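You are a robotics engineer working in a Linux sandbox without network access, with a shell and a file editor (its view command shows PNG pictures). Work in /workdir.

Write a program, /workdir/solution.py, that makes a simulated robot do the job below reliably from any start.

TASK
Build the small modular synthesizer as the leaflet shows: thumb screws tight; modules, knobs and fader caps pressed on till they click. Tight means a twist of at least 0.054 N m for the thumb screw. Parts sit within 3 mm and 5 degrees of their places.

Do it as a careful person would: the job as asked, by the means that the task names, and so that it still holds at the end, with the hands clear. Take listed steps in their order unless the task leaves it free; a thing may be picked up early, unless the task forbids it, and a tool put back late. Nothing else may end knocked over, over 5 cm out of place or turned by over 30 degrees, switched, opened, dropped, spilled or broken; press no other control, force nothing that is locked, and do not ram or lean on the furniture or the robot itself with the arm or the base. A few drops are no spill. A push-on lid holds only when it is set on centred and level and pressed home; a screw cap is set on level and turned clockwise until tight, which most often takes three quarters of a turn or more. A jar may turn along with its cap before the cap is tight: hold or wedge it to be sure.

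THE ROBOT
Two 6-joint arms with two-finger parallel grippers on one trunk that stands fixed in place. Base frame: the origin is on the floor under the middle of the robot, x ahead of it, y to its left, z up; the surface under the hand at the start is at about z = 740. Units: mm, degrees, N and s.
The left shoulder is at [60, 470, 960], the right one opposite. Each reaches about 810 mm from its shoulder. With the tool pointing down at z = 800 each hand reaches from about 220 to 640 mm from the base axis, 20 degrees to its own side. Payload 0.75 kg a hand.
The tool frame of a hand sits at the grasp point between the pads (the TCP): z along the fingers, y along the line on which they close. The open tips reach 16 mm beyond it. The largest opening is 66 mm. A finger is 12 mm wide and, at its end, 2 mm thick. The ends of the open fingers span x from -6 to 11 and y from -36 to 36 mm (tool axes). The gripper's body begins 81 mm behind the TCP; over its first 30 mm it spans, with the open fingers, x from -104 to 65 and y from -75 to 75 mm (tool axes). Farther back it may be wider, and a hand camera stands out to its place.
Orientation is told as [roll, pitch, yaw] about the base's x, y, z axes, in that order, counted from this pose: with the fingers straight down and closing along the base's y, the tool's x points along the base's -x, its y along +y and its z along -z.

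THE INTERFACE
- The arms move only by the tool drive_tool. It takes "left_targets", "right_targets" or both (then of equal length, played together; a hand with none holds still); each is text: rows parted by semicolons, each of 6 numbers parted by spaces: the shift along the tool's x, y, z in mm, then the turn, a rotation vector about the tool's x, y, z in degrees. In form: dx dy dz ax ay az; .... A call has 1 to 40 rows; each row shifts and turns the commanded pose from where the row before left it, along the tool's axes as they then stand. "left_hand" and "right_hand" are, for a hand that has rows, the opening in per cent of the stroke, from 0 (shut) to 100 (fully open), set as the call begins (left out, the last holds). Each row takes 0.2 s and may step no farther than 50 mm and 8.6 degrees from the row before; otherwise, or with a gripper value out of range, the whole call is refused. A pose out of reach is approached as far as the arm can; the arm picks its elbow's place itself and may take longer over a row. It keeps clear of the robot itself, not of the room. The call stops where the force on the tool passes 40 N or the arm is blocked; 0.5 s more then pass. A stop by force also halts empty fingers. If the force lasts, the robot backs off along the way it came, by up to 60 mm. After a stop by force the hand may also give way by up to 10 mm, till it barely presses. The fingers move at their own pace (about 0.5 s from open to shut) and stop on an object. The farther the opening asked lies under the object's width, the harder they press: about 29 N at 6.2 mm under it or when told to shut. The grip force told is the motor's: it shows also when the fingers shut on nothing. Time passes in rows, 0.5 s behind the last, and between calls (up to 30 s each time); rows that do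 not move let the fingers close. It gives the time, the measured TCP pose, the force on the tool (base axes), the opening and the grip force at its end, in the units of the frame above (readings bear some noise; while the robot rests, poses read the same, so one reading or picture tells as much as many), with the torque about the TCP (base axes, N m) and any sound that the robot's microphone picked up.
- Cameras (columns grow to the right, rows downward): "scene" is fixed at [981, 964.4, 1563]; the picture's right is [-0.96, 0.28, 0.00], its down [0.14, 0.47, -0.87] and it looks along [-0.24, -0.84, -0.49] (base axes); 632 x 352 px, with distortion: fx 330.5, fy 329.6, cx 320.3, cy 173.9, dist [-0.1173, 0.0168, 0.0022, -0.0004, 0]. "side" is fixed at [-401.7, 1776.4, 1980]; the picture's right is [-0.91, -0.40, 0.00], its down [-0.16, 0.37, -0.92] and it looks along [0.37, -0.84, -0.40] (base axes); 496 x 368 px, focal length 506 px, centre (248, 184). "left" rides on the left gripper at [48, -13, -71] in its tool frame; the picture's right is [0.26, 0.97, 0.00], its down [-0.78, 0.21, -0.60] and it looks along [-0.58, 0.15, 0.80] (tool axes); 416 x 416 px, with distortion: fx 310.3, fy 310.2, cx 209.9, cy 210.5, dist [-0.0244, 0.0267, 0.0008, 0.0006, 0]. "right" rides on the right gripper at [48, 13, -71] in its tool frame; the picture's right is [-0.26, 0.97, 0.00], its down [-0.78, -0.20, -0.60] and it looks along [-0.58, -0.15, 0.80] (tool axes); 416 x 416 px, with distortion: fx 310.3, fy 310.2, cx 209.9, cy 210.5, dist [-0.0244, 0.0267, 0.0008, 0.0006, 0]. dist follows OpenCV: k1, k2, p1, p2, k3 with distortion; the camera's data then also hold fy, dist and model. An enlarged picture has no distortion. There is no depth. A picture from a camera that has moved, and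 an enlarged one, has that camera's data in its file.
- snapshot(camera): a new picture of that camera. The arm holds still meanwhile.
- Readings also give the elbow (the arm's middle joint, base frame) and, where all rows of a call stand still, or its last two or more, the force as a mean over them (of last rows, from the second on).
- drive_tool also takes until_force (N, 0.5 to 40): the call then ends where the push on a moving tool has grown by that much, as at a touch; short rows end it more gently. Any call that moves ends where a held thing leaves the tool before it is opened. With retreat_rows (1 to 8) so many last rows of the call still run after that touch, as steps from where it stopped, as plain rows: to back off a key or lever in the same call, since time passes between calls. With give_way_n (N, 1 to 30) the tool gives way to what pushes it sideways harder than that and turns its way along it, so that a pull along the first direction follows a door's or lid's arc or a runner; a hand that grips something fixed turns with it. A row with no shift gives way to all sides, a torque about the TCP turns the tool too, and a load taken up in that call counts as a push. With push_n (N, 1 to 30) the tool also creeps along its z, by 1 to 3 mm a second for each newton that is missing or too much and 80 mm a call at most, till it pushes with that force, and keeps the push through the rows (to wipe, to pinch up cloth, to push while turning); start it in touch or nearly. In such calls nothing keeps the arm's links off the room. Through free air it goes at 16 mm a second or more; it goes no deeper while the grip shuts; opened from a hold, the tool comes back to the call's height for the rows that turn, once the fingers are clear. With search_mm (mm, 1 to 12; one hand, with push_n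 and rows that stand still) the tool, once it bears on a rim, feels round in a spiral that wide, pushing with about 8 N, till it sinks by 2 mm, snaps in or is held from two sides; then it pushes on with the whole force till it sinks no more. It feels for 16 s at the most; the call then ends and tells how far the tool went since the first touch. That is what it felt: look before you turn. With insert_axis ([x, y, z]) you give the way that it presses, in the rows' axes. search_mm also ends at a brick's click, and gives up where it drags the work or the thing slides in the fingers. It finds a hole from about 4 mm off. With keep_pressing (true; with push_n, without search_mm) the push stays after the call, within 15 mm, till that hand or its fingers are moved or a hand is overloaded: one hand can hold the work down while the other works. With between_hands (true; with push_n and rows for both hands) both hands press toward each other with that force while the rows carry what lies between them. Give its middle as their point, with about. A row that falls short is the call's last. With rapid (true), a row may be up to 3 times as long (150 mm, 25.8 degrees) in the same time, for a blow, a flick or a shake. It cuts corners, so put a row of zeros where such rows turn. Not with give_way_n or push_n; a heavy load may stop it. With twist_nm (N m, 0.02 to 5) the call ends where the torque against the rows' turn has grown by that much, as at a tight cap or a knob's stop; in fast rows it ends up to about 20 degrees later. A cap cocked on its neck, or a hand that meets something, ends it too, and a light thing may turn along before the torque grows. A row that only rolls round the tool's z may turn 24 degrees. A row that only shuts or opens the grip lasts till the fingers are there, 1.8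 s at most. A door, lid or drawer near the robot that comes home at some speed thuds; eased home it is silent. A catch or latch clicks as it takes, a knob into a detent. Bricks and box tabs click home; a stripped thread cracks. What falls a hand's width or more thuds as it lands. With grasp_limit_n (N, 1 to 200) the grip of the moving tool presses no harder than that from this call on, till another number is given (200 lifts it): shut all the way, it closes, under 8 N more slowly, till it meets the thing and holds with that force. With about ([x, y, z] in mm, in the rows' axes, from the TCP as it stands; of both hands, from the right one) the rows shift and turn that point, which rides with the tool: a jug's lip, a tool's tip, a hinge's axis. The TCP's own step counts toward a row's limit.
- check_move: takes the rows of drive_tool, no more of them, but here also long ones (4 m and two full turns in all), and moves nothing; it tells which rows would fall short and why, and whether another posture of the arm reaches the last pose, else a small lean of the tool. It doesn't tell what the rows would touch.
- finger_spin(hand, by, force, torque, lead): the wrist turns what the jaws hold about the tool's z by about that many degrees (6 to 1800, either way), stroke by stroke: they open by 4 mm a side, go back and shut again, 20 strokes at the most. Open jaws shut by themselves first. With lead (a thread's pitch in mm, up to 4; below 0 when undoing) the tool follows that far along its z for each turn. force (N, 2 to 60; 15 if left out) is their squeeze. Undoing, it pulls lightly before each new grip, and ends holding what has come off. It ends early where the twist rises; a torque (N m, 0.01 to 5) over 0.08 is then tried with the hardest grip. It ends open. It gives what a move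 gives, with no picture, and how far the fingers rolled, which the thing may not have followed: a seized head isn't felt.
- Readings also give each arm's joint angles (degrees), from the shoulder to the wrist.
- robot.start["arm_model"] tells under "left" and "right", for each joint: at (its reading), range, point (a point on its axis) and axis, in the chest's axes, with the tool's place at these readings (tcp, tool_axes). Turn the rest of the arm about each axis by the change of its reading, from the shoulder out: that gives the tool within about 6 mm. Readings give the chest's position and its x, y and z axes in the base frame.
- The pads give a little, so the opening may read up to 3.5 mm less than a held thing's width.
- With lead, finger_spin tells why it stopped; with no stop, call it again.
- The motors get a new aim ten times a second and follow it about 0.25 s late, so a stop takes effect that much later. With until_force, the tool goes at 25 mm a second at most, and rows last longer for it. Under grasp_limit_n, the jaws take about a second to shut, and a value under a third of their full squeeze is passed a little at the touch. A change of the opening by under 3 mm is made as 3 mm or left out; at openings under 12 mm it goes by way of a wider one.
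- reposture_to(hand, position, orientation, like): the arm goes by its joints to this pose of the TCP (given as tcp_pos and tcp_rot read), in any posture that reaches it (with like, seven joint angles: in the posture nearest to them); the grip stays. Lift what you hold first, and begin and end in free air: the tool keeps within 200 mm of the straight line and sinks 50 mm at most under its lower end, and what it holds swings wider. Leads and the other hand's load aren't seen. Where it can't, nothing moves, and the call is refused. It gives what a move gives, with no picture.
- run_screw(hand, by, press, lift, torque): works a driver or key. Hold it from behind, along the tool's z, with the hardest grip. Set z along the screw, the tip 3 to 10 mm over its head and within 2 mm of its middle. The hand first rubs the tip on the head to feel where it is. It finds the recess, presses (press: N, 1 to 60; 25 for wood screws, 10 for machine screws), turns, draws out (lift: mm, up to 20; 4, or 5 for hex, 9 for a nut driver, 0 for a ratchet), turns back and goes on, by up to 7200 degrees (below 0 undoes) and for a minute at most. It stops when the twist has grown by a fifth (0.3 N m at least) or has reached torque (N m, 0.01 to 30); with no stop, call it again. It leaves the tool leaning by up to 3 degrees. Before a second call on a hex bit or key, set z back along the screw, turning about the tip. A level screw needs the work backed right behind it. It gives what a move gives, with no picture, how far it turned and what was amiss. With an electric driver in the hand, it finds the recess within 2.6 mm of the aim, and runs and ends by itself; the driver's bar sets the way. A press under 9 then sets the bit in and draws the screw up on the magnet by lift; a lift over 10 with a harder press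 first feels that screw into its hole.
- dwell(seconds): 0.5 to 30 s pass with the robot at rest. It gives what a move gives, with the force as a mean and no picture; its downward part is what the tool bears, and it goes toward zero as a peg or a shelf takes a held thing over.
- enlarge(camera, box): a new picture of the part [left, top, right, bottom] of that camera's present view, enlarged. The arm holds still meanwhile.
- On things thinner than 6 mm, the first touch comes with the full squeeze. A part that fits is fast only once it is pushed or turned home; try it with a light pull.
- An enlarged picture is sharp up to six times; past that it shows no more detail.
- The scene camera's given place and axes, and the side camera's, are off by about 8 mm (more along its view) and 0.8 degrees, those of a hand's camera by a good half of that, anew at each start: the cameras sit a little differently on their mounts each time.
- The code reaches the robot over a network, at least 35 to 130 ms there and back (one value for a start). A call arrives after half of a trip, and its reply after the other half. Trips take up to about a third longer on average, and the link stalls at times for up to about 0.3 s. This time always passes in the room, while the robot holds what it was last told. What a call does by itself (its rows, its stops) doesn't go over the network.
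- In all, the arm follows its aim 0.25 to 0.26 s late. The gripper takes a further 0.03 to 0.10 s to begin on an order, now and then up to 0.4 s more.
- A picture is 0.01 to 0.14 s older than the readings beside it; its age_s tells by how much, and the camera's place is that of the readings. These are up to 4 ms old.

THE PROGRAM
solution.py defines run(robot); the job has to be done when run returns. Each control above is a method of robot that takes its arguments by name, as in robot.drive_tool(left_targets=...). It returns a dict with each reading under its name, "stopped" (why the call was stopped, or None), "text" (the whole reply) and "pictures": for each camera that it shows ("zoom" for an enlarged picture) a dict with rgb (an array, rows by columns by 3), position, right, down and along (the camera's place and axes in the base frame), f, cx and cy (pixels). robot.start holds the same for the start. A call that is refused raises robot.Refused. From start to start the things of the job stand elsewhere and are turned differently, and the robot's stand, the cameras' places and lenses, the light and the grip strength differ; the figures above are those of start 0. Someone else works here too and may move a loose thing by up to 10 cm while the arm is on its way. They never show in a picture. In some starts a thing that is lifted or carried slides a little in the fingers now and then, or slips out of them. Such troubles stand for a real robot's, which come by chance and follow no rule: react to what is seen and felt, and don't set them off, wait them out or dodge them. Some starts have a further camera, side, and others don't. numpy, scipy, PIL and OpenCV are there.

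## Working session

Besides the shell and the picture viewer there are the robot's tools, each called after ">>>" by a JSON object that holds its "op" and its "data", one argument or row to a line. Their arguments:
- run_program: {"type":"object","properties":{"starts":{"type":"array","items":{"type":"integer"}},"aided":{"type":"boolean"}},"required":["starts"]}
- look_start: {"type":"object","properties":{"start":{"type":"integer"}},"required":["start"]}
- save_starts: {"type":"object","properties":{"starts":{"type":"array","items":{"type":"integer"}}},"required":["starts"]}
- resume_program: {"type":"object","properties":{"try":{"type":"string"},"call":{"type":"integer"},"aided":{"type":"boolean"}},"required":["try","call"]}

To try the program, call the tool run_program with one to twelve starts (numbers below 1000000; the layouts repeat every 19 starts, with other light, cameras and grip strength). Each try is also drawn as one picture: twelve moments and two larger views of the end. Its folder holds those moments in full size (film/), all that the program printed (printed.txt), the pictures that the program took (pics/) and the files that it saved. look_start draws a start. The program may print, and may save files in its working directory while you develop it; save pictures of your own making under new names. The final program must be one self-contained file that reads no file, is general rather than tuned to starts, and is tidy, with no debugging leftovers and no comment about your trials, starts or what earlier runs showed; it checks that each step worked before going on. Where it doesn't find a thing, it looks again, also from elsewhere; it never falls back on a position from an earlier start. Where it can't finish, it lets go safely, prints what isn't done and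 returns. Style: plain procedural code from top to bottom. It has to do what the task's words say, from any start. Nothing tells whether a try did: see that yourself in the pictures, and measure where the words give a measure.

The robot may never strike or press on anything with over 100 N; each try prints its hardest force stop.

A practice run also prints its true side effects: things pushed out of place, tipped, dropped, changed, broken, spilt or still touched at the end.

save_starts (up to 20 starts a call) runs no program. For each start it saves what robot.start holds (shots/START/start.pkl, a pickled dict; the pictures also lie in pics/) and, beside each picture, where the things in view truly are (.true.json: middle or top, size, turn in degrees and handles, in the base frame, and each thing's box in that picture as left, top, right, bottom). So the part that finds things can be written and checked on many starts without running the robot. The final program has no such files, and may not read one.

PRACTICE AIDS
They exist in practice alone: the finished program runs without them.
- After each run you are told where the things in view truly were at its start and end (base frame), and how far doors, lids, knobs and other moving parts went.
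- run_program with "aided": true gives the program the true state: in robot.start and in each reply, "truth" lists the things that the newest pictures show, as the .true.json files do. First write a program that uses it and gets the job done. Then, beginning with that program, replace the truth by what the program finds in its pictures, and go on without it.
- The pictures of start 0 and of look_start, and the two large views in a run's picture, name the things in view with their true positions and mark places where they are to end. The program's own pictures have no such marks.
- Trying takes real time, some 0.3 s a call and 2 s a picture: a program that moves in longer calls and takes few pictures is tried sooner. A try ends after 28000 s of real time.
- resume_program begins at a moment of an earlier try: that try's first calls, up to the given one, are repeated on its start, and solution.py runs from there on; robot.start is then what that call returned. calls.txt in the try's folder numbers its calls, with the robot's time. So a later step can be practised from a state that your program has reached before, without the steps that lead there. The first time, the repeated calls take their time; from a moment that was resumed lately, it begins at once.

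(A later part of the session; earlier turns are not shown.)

>>> {"op": "run_program", "data": {
  "starts": [95,96,97,102,103,104,105,108,109,110,111,112]
}}

```text
start 95: the program ran to its end; ended at 2415 s after 1833 calls; force stops 0; side effects: none; picture: runs/032_start95/film.png
truly, at the start (base frame, mm): small synthesizer case middle [456.0, 41.0, 762.0], turned -92.0 degrees; walnut cheek middle [438.0, -255.0, 772.0], turned 0.0 degrees; walnut cheek middle [498.0, -255.0, 772.0], turned 0.0 degrees; oscillator module middle [329.0, 330.0, 773.0], turned 0.0 degrees; filter module middle [462.0, 330.0, 773.0], turned 0.0 degrees; envelope module middle [526.0, 330.0, 773.0], turned 0.0 degrees; mixer module middle [260.0, 330.0, 773.0], turned 0.0 degrees; output module middle [398.0, 330.0, 773.0], turned 0.0 degrees; thumb screw middle [408.0, -211.0, 755.0], turned 62.0 degrees; thumb screw middle [352.0, -325.0, 755.0], turned 138.0 degrees; thumb screw middle [375.0, -255.0, 763.0], turned -90.0 degrees; thumb screw middle [375.0, -291.0, 763.0], turned -90.0 degrees; thumb screw middle [406.0, -294.0, 755.0], turned 37.0 degrees; red topped knob middle [320.0, -280.0, 757.0], turned -90.0 degrees; blue topped knob middle [339.0, -368.0, 748.0], turned 80.0 degrees; yellow topped knob middle [320.0, -330.0, 757.0], turned -90.0 degrees
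truly, at the end (base frame, mm): small synthesizer case middle [452.0, 42.0, 762.0], turned -93.0 degrees; walnut cheek middle [446.0, -99.0, 771.0], turned 87.0 degrees; walnut cheek middle [459.0, 182.0, 771.0], turned 87.0 degrees; oscillator module middle [456.0, 139.0, 783.0], turned -93.0 degrees; filter module middle [454.0, 86.0, 783.0], turned -92.0 degrees; envelope module middle [452.0, 37.0, 783.0], turned -93.0 degrees; mixer module middle [449.0, -12.0, 783.0], turned -93.0 degrees; output module middle [447.0, -61.0, 783.0], turned -93.0 degrees; thumb screw middle [390.0, -58.0, 788.0], turned -97.0 degrees; thumb screw middle [395.0, 39.0, 788.0], turned -84.0 degrees; thumb screw middle [399.0, 142.0, 788.0], turned -88.0 degrees; thumb screw middle [397.0, 88.0, 788.0], turned 80.0 degrees; thumb screw middle [392.0, -9.0, 788.0], turned -115.0 degrees; red topped knob middle [476.0, 138.0, 797.0], turned 158.0 degrees; red topped knob middle [442.0, 140.0, 797.0], turned -137.0 degrees; blue topped knob middle [440.0, 86.0, 797.0], turned 79.0 degrees
Mishap: the grasp of the screw failed
Mishap: the screw doesn't go into the rack
Mishap: the screw doesn't go into the rack
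The synthesizer is built.

start 96: the program ran to its end; ended at 2283 s after 1745 calls; force stops 0; side effects: none; picture: runs/032_start96/film.png
truly, at the start (base frame, mm): small synthesizer case middle [474.0, 35.0, 762.0], turned -78.0 degrees; walnut cheek middle [538.0, -255.0, 772.0], turned 0.0 degrees; walnut cheek middle [694.0, -315.0, 763.0], turned -9.0 degrees; oscillator module middle [429.0, 310.0, 773.0], turned 0.0 degrees; filter module middle [562.0, 310.0, 773.0], turned 0.0 degrees; envelope module middle [626.0, 310.0, 773.0], turned 0.0 degrees; mixer module middle [360.0, 310.0, 773.0], turned 0.0 degrees; output module middle [498.0, 310.0, 773.0], turned 0.0 degrees; thumb screw middle [511.0, -299.0, 756.0], turned 99.0 degrees; thumb screw middle [475.0, -219.0, 763.0], turned -90.0 degrees; thumb screw middle [475.0, -255.0, 763.0], turned -90.0 degrees; thumb screw middle [475.0, -291.0, 763.0], turned -90.0 degrees; thumb screw middle [509.0, -200.0, 756.0], turned -77.0 degrees; red topped knob middle [365.0, -230.0, 757.0], turned -90.0 degrees; red topped knob middle [443.0, -271.0, 757.0], turned -56.0 degrees; blue topped knob middle [589.0, -368.0, 748.0], turned 15.0 degrees
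truly, at the end (base frame, mm): small synthesizer case middle [468.0, 37.0, 762.0], turned -78.0 degrees; walnut cheek middle [498.0, -100.0, 771.0], turned -78.0 degrees; walnut cheek middle [438.0, 174.0, 771.0], turned 102.0 degrees; oscillator module middle [447.0, 132.0, 783.0], turned -78.0 degrees; filter module middle [458.0, 80.0, 783.0], turned -78.0 degrees; envelope module middle [469.0, 32.0, 783.0], turned -78.0 degrees; mixer module middle [479.0, -16.0, 783.0], turned -77.0 degrees; output module middle [489.0, -63.0, 783.0], turned -77.0 degrees; thumb screw middle [434.0, -75.0, 788.0], turned -145.0 degrees; thumb screw middle [391.0, 120.0, 788.0], turned -86.0 degrees; thumb screw middle [403.0, 68.0, 788.0], turned -118.0 degrees; thumb screw middle [413.0, 20.0, 788.0], turned 140.0 degrees; thumb screw middle [423.0, -28.0, 788.0], turned -160.0 degrees; red topped knob middle [466.0, 136.0, 797.0], turned 2.0 degrees; red topped knob middle [433.0, 129.0, 797.0], turned 47.0 degrees; blue topped knob middle [445.0, 77.0, 797.0], turned -18.0 degrees
Mishap: the screw doesn't go into the rack
Mishap: the screw doesn't go into the rack
Mishap: the screw doesn't go into the rack
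Mishap: the screw doesn't go into the rack
The synthesizer is built.

start 97: the program ran to its end; ended at 2506 s after 1939 calls; force stops 1, the hardest at 44 N; side effects: none; picture: runs/032_start97/film.png
truly, at the start (base frame, mm): small synthesizer case middle [520.0, 35.0, 762.0], turned -74.0 degrees; walnut cheek middle [538.0, -255.0, 772.0], turned 0.0 degrees; walnut cheek middle [680.0, -264.0, 768.0], turned 104.0 degrees; oscillator module middle [429.0, 328.0, 773.0], turned 1.0 degrees; filter module middle [562.0, 331.0, 773.0], turned 1.0 degrees; envelope module middle [625.0, 332.0, 773.0], turned 1.0 degrees; mixer module middle [360.0, 326.0, 773.0], turned 1.0 degrees; output module middle [498.0, 329.0, 773.0], turned 1.0 degrees; thumb screw middle [505.0, -213.0, 755.0], turned -9.0 degrees; thumb screw middle [475.0, -219.0, 763.0], turned -90.0 degrees; thumb screw middle [504.0, -249.0, 755.0], turned 54.0 degrees; thumb screw middle [475.0, -291.0, 763.0], turned -90.0 degrees; thumb screw middle [503.0, -337.0, 755.0], turned 42.0 degrees; red topped knob middle [356.0, -322.0, 757.0], turned 177.0 degrees; red topped knob middle [430.0, -284.0, 757.0], turned 42.0 degrees; blue topped knob middle [571.0, -256.0, 757.0], turned -166.0 degrees
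truly, at the end (base frame, mm): small synthesizer case middle [512.0, 33.0, 762.0], turned -74.0 degrees; walnut cheek middle [552.0, -101.0, 771.0], turned -73.0 degrees; walnut cheek middle [473.0, 168.0, 771.0], turned -73.0 degrees; oscillator module middle [485.0, 127.0, 783.0], turned -73.0 degrees; filter module middle [500.0, 75.0, 783.0], turned -74.0 degrees; envelope module middle [514.0, 28.0, 783.0], turned -73.0 degrees; mixer module middle [527.0, -18.0, 783.0], turned -73.0 degrees; output module middle [541.0, -65.0, 783.0], turned -73.0 degrees; thumb screw middle [487.0, -81.0, 788.0], turned -113.0 degrees; thumb screw middle [430.0, 111.0, 788.0], turned -136.0 degrees; thumb screw middle [459.0, 12.0, 788.0], turned -168.0 degrees; thumb screw middle [445.0, 59.0, 788.0], turned -139.0 degrees; thumb screw middle [473.0, -34.0, 788.0], turned -68.0 degrees; red topped knob middle [471.0, 123.0, 797.0], turned 141.0 degrees; red topped knob middle [504.0, 133.0, 797.0], turned 146.0 degrees; blue topped knob middle [486.0, 71.0, 797.0], turned -106.0 degrees
Mishap: the screw doesn't go into the rack
Mishap: the screw doesn't go into the rack
Mishap: the screw doesn't go into the rack
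Mishap: stopped in row 3 (right hand): the force on the tool passed its limit at 44 N (the readings are from after the stop); the commanded pose is now the measured one
Mishap: the cap isn't fast
The synthesizer is built.

start 102: the program ran to its end; ended at 2354 s after 1710 calls; force stops 0; side effects: none; picture: runs/032_start102/film.png
truly, at the start (base frame, mm): small synthesizer case middle [433.0, 38.0, 762.0], turned -81.0 degrees; walnut cheek middle [438.0, -255.0, 772.0], turned 0.0 degrees; walnut cheek middle [598.0, -295.0, 751.0], turned 0.0 degrees; oscillator module middle [337.0, 329.0, 773.0], turned 5.0 degrees; filter module middle [470.0, 340.0, 773.0], turned 5.0 degrees; envelope module middle [592.0, 367.0, 763.0], turned 155.0 degrees; mixer module middle [269.0, 324.0, 773.0], turned 5.0 degrees; output module middle [406.0, 335.0, 773.0], turned 5.0 degrees; thumb screw middle [405.0, -305.0, 755.0], turned -3.0 degrees; thumb screw middle [375.0, -219.0, 763.0], turned -90.0 degrees; thumb screw middle [375.0, -255.0, 763.0], turned -90.0 degrees; thumb screw middle [375.0, -291.0, 763.0], turned -90.0 degrees; thumb screw middle [348.0, -172.0, 755.0], turned 146.0 degrees; red topped knob middle [320.0, -280.0, 757.0], turned -90.0 degrees; blue topped knob middle [320.0, -180.0, 757.0], turned -90.0 degrees; yellow topped knob middle [320.0, -330.0, 757.0], turned -90.0 degrees
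truly, at the end (base frame, mm): small synthesizer case middle [427.0, 36.0, 762.0], turned -80.0 degrees; walnut cheek middle [452.0, -103.0, 771.0], turned -80.0 degrees; walnut cheek middle [403.0, 174.0, 771.0], turned 100.0 degrees; oscillator module middle [410.0, 132.0, 783.0], turned -80.0 degrees; filter module middle [419.0, 79.0, 783.0], turned -80.0 degrees; envelope module middle [428.0, 31.0, 783.0], turned -80.0 degrees; mixer module middle [436.0, -17.0, 783.0], turned -80.0 degrees; output module middle [444.0, -65.0, 783.0], turned -80.0 degrees; thumb screw middle [363.0, 69.0, 788.0], turned -178.0 degrees; thumb screw middle [371.0, 21.0, 788.0], turned 47.0 degrees; thumb screw middle [380.0, -27.0, 788.0], turned -89.0 degrees; red topped knob middle [429.0, 135.0, 797.0], turned -30.0 degrees; red topped knob middle [396.0, 129.0, 797.0], turned -146.0 degrees; blue topped knob middle [405.0, 77.0, 797.0], turned 45.0 degrees; blue topped knob middle [439.0, 82.0, 797.0], turned 50.0 degrees; yellow topped knob middle [447.0, 34.0, 797.0], turned 166.0 degrees
Mishap: the case has moved
Mishap: the grasp of the screw failed
The synthesizer is built.

start 103: the program ran to its end; ended at 2404 s after 1821 calls; force stops 0; side effects: none; picture: runs/032_start103/film.png
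truly, at the start (base frame, mm): small synthesizer case middle [433.0, 43.0, 762.0], turned -99.0 degrees; walnut cheek middle [438.0, -255.0, 772.0], turned 0.0 degrees; walnut cheek middle [545.0, -314.0, 769.0], turned 152.0 degrees; oscillator module middle [324.0, 329.0, 773.0], turned -7.0 degrees; filter module middle [456.0, 313.0, 773.0], turned -7.0 degrees; envelope module middle [599.0, 339.0, 759.0], turned 128.0 degrees; mixer module middle [255.0, 337.0, 773.0], turned -7.0 degrees; output module middle [392.0, 321.0, 773.0], turned -7.0 degrees; thumb screw middle [408.0, -180.0, 755.0], turned -151.0 degrees; thumb screw middle [403.0, -252.0, 755.0], turned -74.0 degrees; thumb screw middle [403.0, -289.0, 755.0], turned -105.0 degrees; thumb screw middle [350.0, -213.0, 755.0], turned -37.0 degrees; thumb screw middle [375.0, -327.0, 763.0], turned -90.0 degrees; red topped knob middle [417.0, -350.0, 757.0], turned -116.0 degrees; yellow topped knob middle [320.0, -330.0, 757.0], turned -90.0 degrees; green fader cap middle [372.0, -369.0, 746.0], turned 173.0 degrees
truly, at the end (base frame, mm): small synthesizer case middle [427.0, 42.0, 762.0], turned -99.0 degrees; walnut cheek middle [404.0, -96.0, 771.0], turned -99.0 degrees; walnut cheek middle [449.0, 181.0, 771.0], turned 81.0 degrees; oscillator module middle [442.0, 139.0, 783.0], turned -99.0 degrees; filter module middle [434.0, 86.0, 783.0], turned -99.0 degrees; envelope module middle [426.0, 37.0, 783.0], turned -99.0 degrees; mixer module middle [418.0, -11.0, 783.0], turned -99.0 degrees; output module middle [410.0, -59.0, 783.0], turned -99.0 degrees; thumb screw middle [378.0, 95.0, 788.0], turned -152.0 degrees; thumb screw middle [370.0, 47.0, 788.0], turned 178.0 degrees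; thumb screw middle [354.0, -50.0, 788.0], turned -52.0 degrees; thumb screw middle [362.0, -1.0, 788.0], turned -29.0 degrees; red topped knob middle [429.0, 141.0, 797.0], turned -56.0 degrees; red topped knob middle [462.0, 136.0, 797.0], turned -153.0 degrees; blue topped knob middle [420.0, 88.0, 797.0], turned 80.0 degrees; blue topped knob middle [454.0, 83.0, 797.0], turned 134.0 degrees
Mishap: the blue module slipped out of the fingers
Mishap: the screw doesn't go into the rack
Mishap: the screw doesn't go into the rack
The synthesizer is built.

start 104: the program ran to its end; ended at 2619 s after 1889 calls; force stops 0; side effects: none; picture: runs/032_start104/film.png
truly, at the start (base frame, mm): small synthesizer case middle [492.0, 145.0, 762.0], turned -87.0 degrees; walnut cheek middle [488.0, -155.0, 772.0], turned 0.0 degrees; walnut cheek middle [621.0, -158.0, 763.0], turned 15.0 degrees; oscillator module middle [375.0, 406.0, 773.0], turned 3.0 degrees; filter module middle [508.0, 412.0, 773.0], turned 3.0 degrees; envelope module middle [596.0, 513.0, 759.0], turned -88.0 degrees; mixer module middle [306.0, 403.0, 773.0], turned 3.0 degrees; output module middle [444.0, 409.0, 773.0], turned 3.0 degrees; thumb screw middle [446.0, -76.0, 756.0], turned 155.0 degrees; thumb screw middle [455.0, -216.0, 756.0], turned -131.0 degrees; thumb screw middle [457.0, -116.0, 756.0], turned -141.0 degrees; thumb screw middle [425.0, -191.0, 763.0], turned -90.0 degrees; thumb screw middle [425.0, -227.0, 763.0], turned -90.0 degrees; red topped knob middle [370.0, -180.0, 757.0], turned -90.0 degrees; blue topped knob middle [310.0, -264.0, 748.0], turned 106.0 degrees; blue topped knob middle [370.0, -80.0, 757.0], turned -90.0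 degrees
truly, at the end (base frame, mm): small synthesizer case middle [481.0, 150.0, 762.0], turned -87.0 degrees; walnut cheek middle [488.0, 9.0, 771.0], turned -87.0 degrees; walnut cheek middle [475.0, 290.0, 771.0], turned 93.0 degrees; oscillator module middle [476.0, 247.0, 783.0], turned -87.0 degrees; filter module middle [479.0, 193.0, 783.0], turned -87.0 degrees; envelope module middle [481.0, 145.0, 783.0], turned -88.0 degrees; mixer module middle [484.0, 96.0, 783.0], turned -87.0 degrees; output module middle [486.0, 47.0, 783.0], turned -88.0 degrees; thumb screw middle [427.0, 93.0, 788.0], turned -107.0 degrees; thumb screw middle [424.0, 142.0, 788.0], turned -127.0 degrees; thumb screw middle [422.0, 191.0, 788.0], turned -98.0 degrees; red topped knob middle [496.0, 248.0, 797.0], turned -2.0 degrees; red topped knob middle [462.0, 246.0, 797.0], turned -79.0 degrees; blue topped knob middle [465.0, 193.0, 797.0], turned -126.0 degrees; blue topped knob middle [499.0, 194.0, 797.0], turned -8.0 degrees; yellow topped knob middle [501.0, 145.0, 797.0], turned 6.0 degrees
Mishap: the white module slipped out of the fingers
Mishap: the grasp of the screw failed
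Mishap: the screw doesn't go into the rack
Mishap: stopped in row 6 (right hand): the held thing left the tool; the commanded pose is now the measured one
The synthesizer is built.

start 105: the program ran to its end; ended at 2988 s after 2169 calls; force stops 0; side effects: none; picture: runs/032_start105/film.png
truly, at the start (base frame, mm): small synthesizer case middle [420.0, 124.0, 762.0], turned -91.0 degrees; walnut cheek middle [488.0, -155.0, 772.0], turned 0.0 degrees; walnut cheek middle [624.0, -81.0, 763.0], turned 0.0 degrees; oscillator module middle [378.0, 467.0, 773.0], turned -6.0 degrees; filter module middle [510.0, 453.0, 773.0], turned -6.0 degrees; envelope module middle [645.0, 466.0, 759.0], turned 111.0 degrees; mixer module middle [310.0, 475.0, 773.0], turned -6.0 degrees; output module middle [447.0, 460.0, 773.0], turned -6.0 degrees; thumb screw middle [425.0, -83.0, 763.0], turned -90.0 degrees; thumb screw middle [425.0, -119.0, 763.0], turned -90.0 degrees; thumb screw middle [457.0, -119.0, 756.0], turned 55.0 degrees; thumb screw middle [425.0, -191.0, 763.0], turned -90.0 degrees; thumb screw middle [444.0, -227.0, 756.0], turned -123.0 degrees; red topped knob middle [290.0, -118.0, 757.0], turned 95.0 degrees; red topped knob middle [370.0, -180.0, 757.0], turned -90.0 degrees; blue topped knob middle [299.0, -227.0, 757.0], turned -178.0 degrees
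truly, at the end (base frame, mm): small synthesizer case middle [411.0, 132.0, 762.0], turned -92.0 degrees; walnut cheek middle [406.0, -8.0, 771.0], turned 88.0 degrees; walnut cheek middle [416.0, 272.0, 771.0], turned -92.0 degrees; oscillator module middle [414.0, 229.0, 783.0], turned -92.0 degrees; filter module middle [412.0, 175.0, 783.0], turned -92.0 degrees; envelope module middle [411.0, 127.0, 783.0], turned -92.0 degrees; mixer module middle [409.0, 78.0, 783.0], turned -92.0 degrees; output module middle [407.0, 29.0, 783.0], turned -92.0 degrees; thumb screw middle [357.0, 231.0, 788.0], turned 26.0 degrees; thumb screw middle [355.0, 178.0, 788.0], turned -42.0 degrees; thumb screw middle [352.0, 80.0, 788.0], turned 66.0 degrees; thumb screw middle [354.0, 129.0, 788.0], turned -138.0 degrees; thumb screw middle [350.0, 31.0, 788.0], turned 140.0 degrees; red topped knob middle [434.0, 228.0, 797.0], turned 171.0 degrees; red topped knob middle [400.0, 230.0, 797.0], turned 144.0 degrees; blue topped knob middle [398.0, 176.0, 797.0], turned 97.0 degrees
Mishap: the cheek doesn't go in
Mishap: a place is out of reach
Mishap: a place is out of reach
Mishap: a place is out of reach
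Mishap: the cheek slipped out of the fingers
Mishap: the blue module slipped out of the fingers
Mishap: the screw doesn't go into the rack
Mishap: the screw doesn't go into the rack
Mishap: the screw doesn't go into the rack
Mishap: the screw doesn't go into the rack
Mishap: the screw couldn't be grasped where it lay
Mishap: the screw couldn't be grasped where it lay
The synthesizer is built.

start 108: the program ran to its end; ended at 2574 s after 1845 calls; force stops 0; side effects: none; picture: runs/032_start108/film.png
truly, at the start (base frame, mm): small synthesizer case middle [419.0, -81.0, 762.0], turned -90.0 degrees; walnut cheek middle [488.0, -355.0, 772.0], turned 0.0 degrees; walnut cheek middle [635.0, -302.0, 763.0], turned -178.0 degrees; oscillator module middle [376.0, 241.0, 773.0], turned 9.0 degrees; filter module middle [507.0, 262.0, 773.0], turned 9.0 degrees; envelope module middle [630.0, 339.0, 759.0], turned -142.0 degrees; mixer module middle [308.0, 230.0, 773.0], turned 9.0 degrees; output module middle [444.0, 252.0, 773.0], turned 9.0 degrees; thumb screw middle [455.0, -363.0, 755.0], turned 80.0 degrees; thumb screw middle [454.0, -285.0, 755.0], turned 68.0 degrees; thumb screw middle [404.0, -360.0, 755.0], turned -168.0 degrees; thumb screw middle [425.0, -391.0, 763.0], turned -90.0 degrees; thumb screw middle [406.0, -430.0, 756.0], turned -8.0 degrees; red topped knob middle [315.0, -330.0, 757.0], turned -90.0 degrees; red topped knob middle [370.0, -380.0, 757.0], turned -90.0 degrees; blue topped knob middle [365.0, -482.0, 748.0], turned 166.0 degrees
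truly, at the end (base frame, mm): small synthesizer case middle [417.0, -84.0, 762.0], turned -88.0 degrees; walnut cheek middle [421.0, -225.0, 771.0], turned -89.0 degrees; walnut cheek middle [414.0, 56.0, 771.0], turned 92.0 degrees; oscillator module middle [415.0, 13.0, 783.0], turned -89.0 degrees; filter module middle [416.0, -41.0, 783.0], turned -88.0 degrees; envelope module middle [417.0, -89.0, 783.0], turned -88.0 degrees; mixer module middle [419.0, -138.0, 783.0], turned -88.0 degrees; output module middle [420.0, -187.0, 783.0], turned -88.0 degrees; thumb screw middle [360.0, -91.0, 788.0], turned -80.0 degrees; thumb screw middle [359.0, -42.0, 788.0], turned -68.0 degrees; thumb screw middle [362.0, -140.0, 788.0], turned -45.0 degrees; thumb screw middle [358.0, 12.0, 788.0], turned -68.0 degrees; thumb screw middle [363.0, -188.0, 788.0], turned -124.0 degrees; red topped knob middle [435.0, 14.0, 797.0], turned 144.0 degrees; red topped knob middle [401.0, 13.0, 797.0], turned -119.0 degrees; blue topped knob middle [402.0, -41.0, 797.0], turned 146.0 degrees
Mishap: the screw doesn't go into the rack
Mishap: the screw couldn't be grasped where it lay
Mishap: the screw couldn't be grasped where it lay
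The synthesizer is built.

start 109: the program ran to its end; ended at 2028 s after 1556 calls; force stops 0; side effects: none; picture: runs/032_start109/film.png
truly, at the start (base frame, mm): small synthesizer case middle [399.0, -8.0, 762.0], turned -116.0 degrees; walnut cheek middle [438.0, -305.0, 772.0], turned 0.0 degrees; walnut cheek middle [556.0, -353.0, 769.0], turned -128.0 degrees; oscillator module middle [327.0, 267.0, 773.0], turned 6.0 degrees; filter module middle [459.0, 281.0, 773.0], turned 6.0 degrees; envelope module middle [597.0, 352.0, 759.0], turned 147.0 degrees; mixer module middle [258.0, 259.0, 773.0], turned 6.0 degrees; output module middle [395.0, 274.0, 773.0], turned 6.0 degrees; thumb screw middle [404.0, -271.0, 755.0], turned -110.0 degrees; thumb screw middle [375.0, -269.0, 763.0], turned -90.0 degrees; thumb screw middle [403.0, -223.0, 755.0], turned -19.0 degrees; thumb screw middle [346.0, -237.0, 755.0], turned -102.0 degrees; thumb screw middle [375.0, -377.0, 763.0], turned -90.0 degrees; red topped knob middle [320.0, -330.0, 757.0], turned -90.0 degrees; blue topped knob middle [320.0, -230.0, 757.0], turned -90.0 degrees; yellow topped knob middle [320.0, -380.0, 757.0], turned -90.0 degrees
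truly, at the end (base frame, mm): small synthesizer case middle [397.0, -12.0, 762.0], turned -115.0 degrees; walnut cheek middle [338.0, -139.0, 771.0], turned -115.0 degrees; walnut cheek middle [457.0, 116.0, 771.0], turned -115.0 degrees; oscillator module middle [438.0, 77.0, 783.0], turned -115.0 degrees; filter module middle [416.0, 28.0, 783.0], turned -115.0 degrees; envelope module middle [395.0, -16.0, 783.0], turned -115.0 degrees; mixer module middle [375.0, -60.0, 783.0], turned -114.0 degrees; output module middle [354.0, -105.0, 783.0], turned -115.0 degrees; thumb screw middle [303.0, -81.0, 788.0], turned 14.0 degrees; thumb screw middle [386.0, 101.0, 788.0], turned 135.0 degrees; thumb screw middle [323.0, -37.0, 788.0], turned -151.0 degrees; thumb screw middle [343.0, 8.0, 788.0], turned -19.0 degrees; thumb screw middle [364.0, 52.0, 788.0], turned 148.0 degrees; red topped knob middle [456.0, 69.0, 797.0], turned 122.0 degrees; red topped knob middle [425.0, 83.0, 797.0], turned -90.0 degrees; blue topped knob middle [403.0, 34.0, 797.0], turned 36.0 degrees
The synthesizer is built.

start 110: the program ran to its end; ended at 2716 s after 2027 calls; force stops 0; side effects: none; picture: runs/032_start110/film.png
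truly, at the start (base frame, mm): small synthesizer case middle [542.0, -68.0, 762.0], turned -103.0 degrees; walnut cheek middle [538.0, -355.0, 772.0], turned 0.0 degrees; walnut cheek middle [668.0, -433.0, 763.0], turned -149.0 degrees; oscillator module middle [430.0, 187.0, 773.0], turned -2.0 degrees; filter module middle [563.0, 183.0, 773.0], turned -2.0 degrees; envelope module middle [627.0, 181.0, 773.0], turned -2.0 degrees; mixer module middle [361.0, 189.0, 773.0], turned -2.0 degrees; output module middle [499.0, 185.0, 773.0], turned -2.0 degrees; thumb screw middle [475.0, -283.0, 763.0], turned -90.0 degrees; thumb screw middle [475.0, -319.0, 763.0], turned -90.0 degrees; thumb screw middle [501.0, -309.0, 756.0], turned -157.0 degrees; thumb screw middle [503.0, -397.0, 756.0], turned -159.0 degrees; thumb screw middle [502.0, -348.0, 756.0], turned 24.0 degrees; red topped knob middle [365.0, -330.0, 757.0], turned -90.0 degrees; red topped knob middle [438.0, -370.0, 757.0], turned -41.0 degrees; blue topped knob middle [365.0, -430.0, 757.0], turned -90.0 degrees
truly, at the end (base frame, mm): small synthesizer case middle [538.0, -69.0, 762.0], turned -103.0 degrees; walnut cheek middle [506.0, -206.0, 771.0], turned 76.0 degrees; walnut cheek middle [571.0, 68.0, 771.0], turned 77.0 degrees; oscillator module middle [561.0, 26.0, 783.0], turned -103.0 degrees; filter module middle [548.0, -26.0, 783.0], turned -103.0 degrees; envelope module middle [537.0, -74.0, 783.0], turned -103.0 degrees; mixer module middle [526.0, -121.0, 783.0], turned -103.0 degrees; output module middle [514.0, -169.0, 783.0], turned -103.0 degrees; thumb screw middle [505.0, 39.0, 788.0], turned 46.0 degrees; thumb screw middle [493.0, -13.0, 788.0], turned 148.0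 degrees; thumb screw middle [481.0, -61.0, 788.0], turned -156.0 degrees; thumb screw middle [459.0, -156.0, 788.0], turned -21.0 degrees; thumb screw middle [470.0, -108.0, 788.0], turned -112.0 degrees; red topped knob middle [580.0, 21.0, 797.0], turned 108.0 degrees; red topped knob middle [547.0, 29.0, 797.0], turned 100.0 degrees; blue topped knob middle [535.0, -23.0, 797.0], turned 32.0 degrees
Mishap: the cheek slipped out of the fingers
Mishap: the screw doesn't go into the rack
Mishap: the screw doesn't go into the rack
Mishap: the screw doesn't go into the rack
Mishap: the screw doesn't go into the rack
Mishap: the screw doesn't go into the rack
The synthesizer is built.

start 111: the program ran to its end; ended at 2188 s after 1671 calls; force stops 0; side effects: none; picture: runs/032_start111/film.png
truly, at the start (base frame, mm): small synthesizer case middle [498.0, -10.0, 762.0], turned -97.0 degrees; walnut cheek middle [488.0, -305.0, 772.0], turned 0.0 degrees; walnut cheek middle [652.0, -310.0, 763.0], turned -162.0 degrees; oscillator module middle [384.0, 270.0, 773.0], turned 4.0 degrees; filter module middle [516.0, 279.0, 773.0], turned 4.0 degrees; envelope module middle [580.0, 284.0, 773.0], turned 4.0 degrees; mixer module middle [315.0, 265.0, 773.0], turned 4.0 degrees; output module middle [453.0, 275.0, 773.0], turned 4.0 degrees; thumb screw middle [449.0, -230.0, 756.0], turned -173.0 degrees; thumb screw middle [425.0, -269.0, 763.0], turned -90.0 degrees; thumb screw middle [459.0, -344.0, 756.0], turned -70.0 degrees; thumb screw middle [425.0, -341.0, 763.0], turned -90.0 degrees; thumb screw middle [450.0, -387.0, 756.0], turned 129.0 degrees; red topped knob middle [315.0, -280.0, 757.0], turned -90.0 degrees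; red topped knob middle [370.0, -330.0, 757.0], turned -90.0 degrees; blue topped knob middle [360.0, -419.0, 748.0], turned 132.0 degrees
truly, at the end (base frame, mm): small synthesizer case middle [492.0, -10.0, 762.0], turned -97.0 degrees; walnut cheek middle [474.0, -150.0, 771.0], turned -98.0 degrees; walnut cheek middle [510.0, 129.0, 771.0], turned -97.0 degrees; oscillator module middle [505.0, 87.0, 783.0], turned -97.0 degrees; filter module middle [498.0, 33.0, 783.0], turned -97.0 degrees; envelope module middle [491.0, -15.0, 783.0], turned -97.0 degrees; mixer module middle [485.0, -64.0, 783.0], turned -97.0 degrees; output module middle [479.0, -112.0, 783.0], turned -97.0 degrees; thumb screw middle [435.0, -8.0, 788.0], turned -15.0 degrees; thumb screw middle [428.0, -56.0, 788.0], turned -149.0 degrees; thumb screw middle [441.0, 41.0, 788.0], turned -133.0 degrees; thumb screw middle [422.0, -105.0, 788.0], turned -119.0 degrees; red topped knob middle [524.0, 84.0, 797.0], turned 155.0 degrees; red topped knob middle [491.0, 88.0, 797.0], turned -11.0 degrees; blue topped knob middle [484.0, 35.0, 797.0], turned 5.0 degrees; blue topped knob middle [517.0, 31.0, 797.0], turned -116.0 degrees
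The synthesizer is built.

start 112: the program ran to its end; ended at 3871 s after 2670 calls; force stops 0; side effects: none; picture: runs/032_start112/film.png
truly, at the start (base frame, mm): small synthesizer case middle [420.0, -11.0, 762.0], turned -97.0 degrees; walnut cheek middle [438.0, -305.0, 772.0], turned 0.0 degrees; walnut cheek middle [571.0, -286.0, 748.0], turned -9.0 degrees; oscillator module middle [329.0, 279.0, 773.0], turned 15.0 degrees; filter module middle [457.0, 314.0, 773.0], turned 15.0 degrees; envelope module middle [519.0, 330.0, 773.0], turned 15.0 degrees; mixer module middle [262.0, 261.0, 773.0], turned 15.0 degrees; output module middle [395.0, 297.0, 773.0], turned 15.0 degrees; thumb screw middle [353.0, -222.0, 755.0], turned 35.0 degrees; thumb screw middle [403.0, -383.0, 755.0], turned 61.0 degrees; thumb screw middle [398.0, -300.0, 755.0], turned 42.0 degrees; thumb screw middle [348.0, -361.0, 755.0], turned 149.0 degrees; thumb screw middle [400.0, -243.0, 755.0], turned 136.0 degrees; red topped knob middle [316.0, -318.0, 757.0], turned -8.0 degrees; blue topped knob middle [320.0, -230.0, 757.0], turned -90.0 degrees; yellow topped knob middle [320.0, -380.0, 757.0], turned -90.0 degrees
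truly, at the end (base frame, mm): small synthesizer case middle [416.0, -14.0, 762.0], turned -97.0 degrees; walnut cheek middle [400.0, -154.0, 771.0], turned 83.0 degrees; walnut cheek middle [433.0, 125.0, 771.0], turned -97.0 degrees; oscillator module middle [428.0, 83.0, 783.0], turned -97.0 degrees; filter module middle [421.0, 29.0, 783.0], turned -97.0 degrees; envelope module middle [416.0, -19.0, 783.0], turned -96.0 degrees; mixer module middle [410.0, -68.0, 783.0], turned -96.0 degrees; output module middle [404.0, -116.0, 783.0], turned -96.0 degrees; thumb screw middle [371.0, 89.0, 788.0], turned -60.0 degrees; thumb screw middle [347.0, -110.0, 788.0], turned -119.0 degrees; thumb screw middle [359.0, -13.0, 788.0], turned -146.0 degrees; thumb screw middle [353.0, -61.0, 788.0], turned 4.0 degrees; thumb screw middle [365.0, 36.0, 788.0], turned 40.0 degrees; red topped knob middle [414.0, 84.0, 797.0], turned -68.0 degrees; red topped knob middle [447.0, 80.0, 797.0], turned 179.0 degrees; blue topped knob middle [407.0, 31.0, 797.0], turned -176.0 degrees
Mishap: the cheek doesn't go in
Mishap: no cheek is found
Mishap: no cheek is found
Mishap: no cheek is found
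Mishap: no cheek is found
Mishap: the screw doesn't go into the rack
Mishap: the white knob couldn't be grasped where it lay
The synthesizer is built.
```

```bash
cd /workdir && ls && wc -l src/* solution.py
```

```text
build.py
dev
lsthings.py
m.py
pics
runs
shots
solution.py
src
src_025
src_026
src_028
src_031
src_032
start0
v
    18 src/00_head.py
   202 src/10_geometry.py
    80 src/20_parts.py
   137 src/30_frames.py
   259 src/40_vision.py
   163 src/50_motion.py
   129 src/55_paths.py
   146 src/60_find.py
   288 src/65_survey.py
   125 src/70_plan.py
    51 src/75_case.py
   325 src/80_hands.py
   188 src/90_job.py
  2220 solution.py
  4331 total
```

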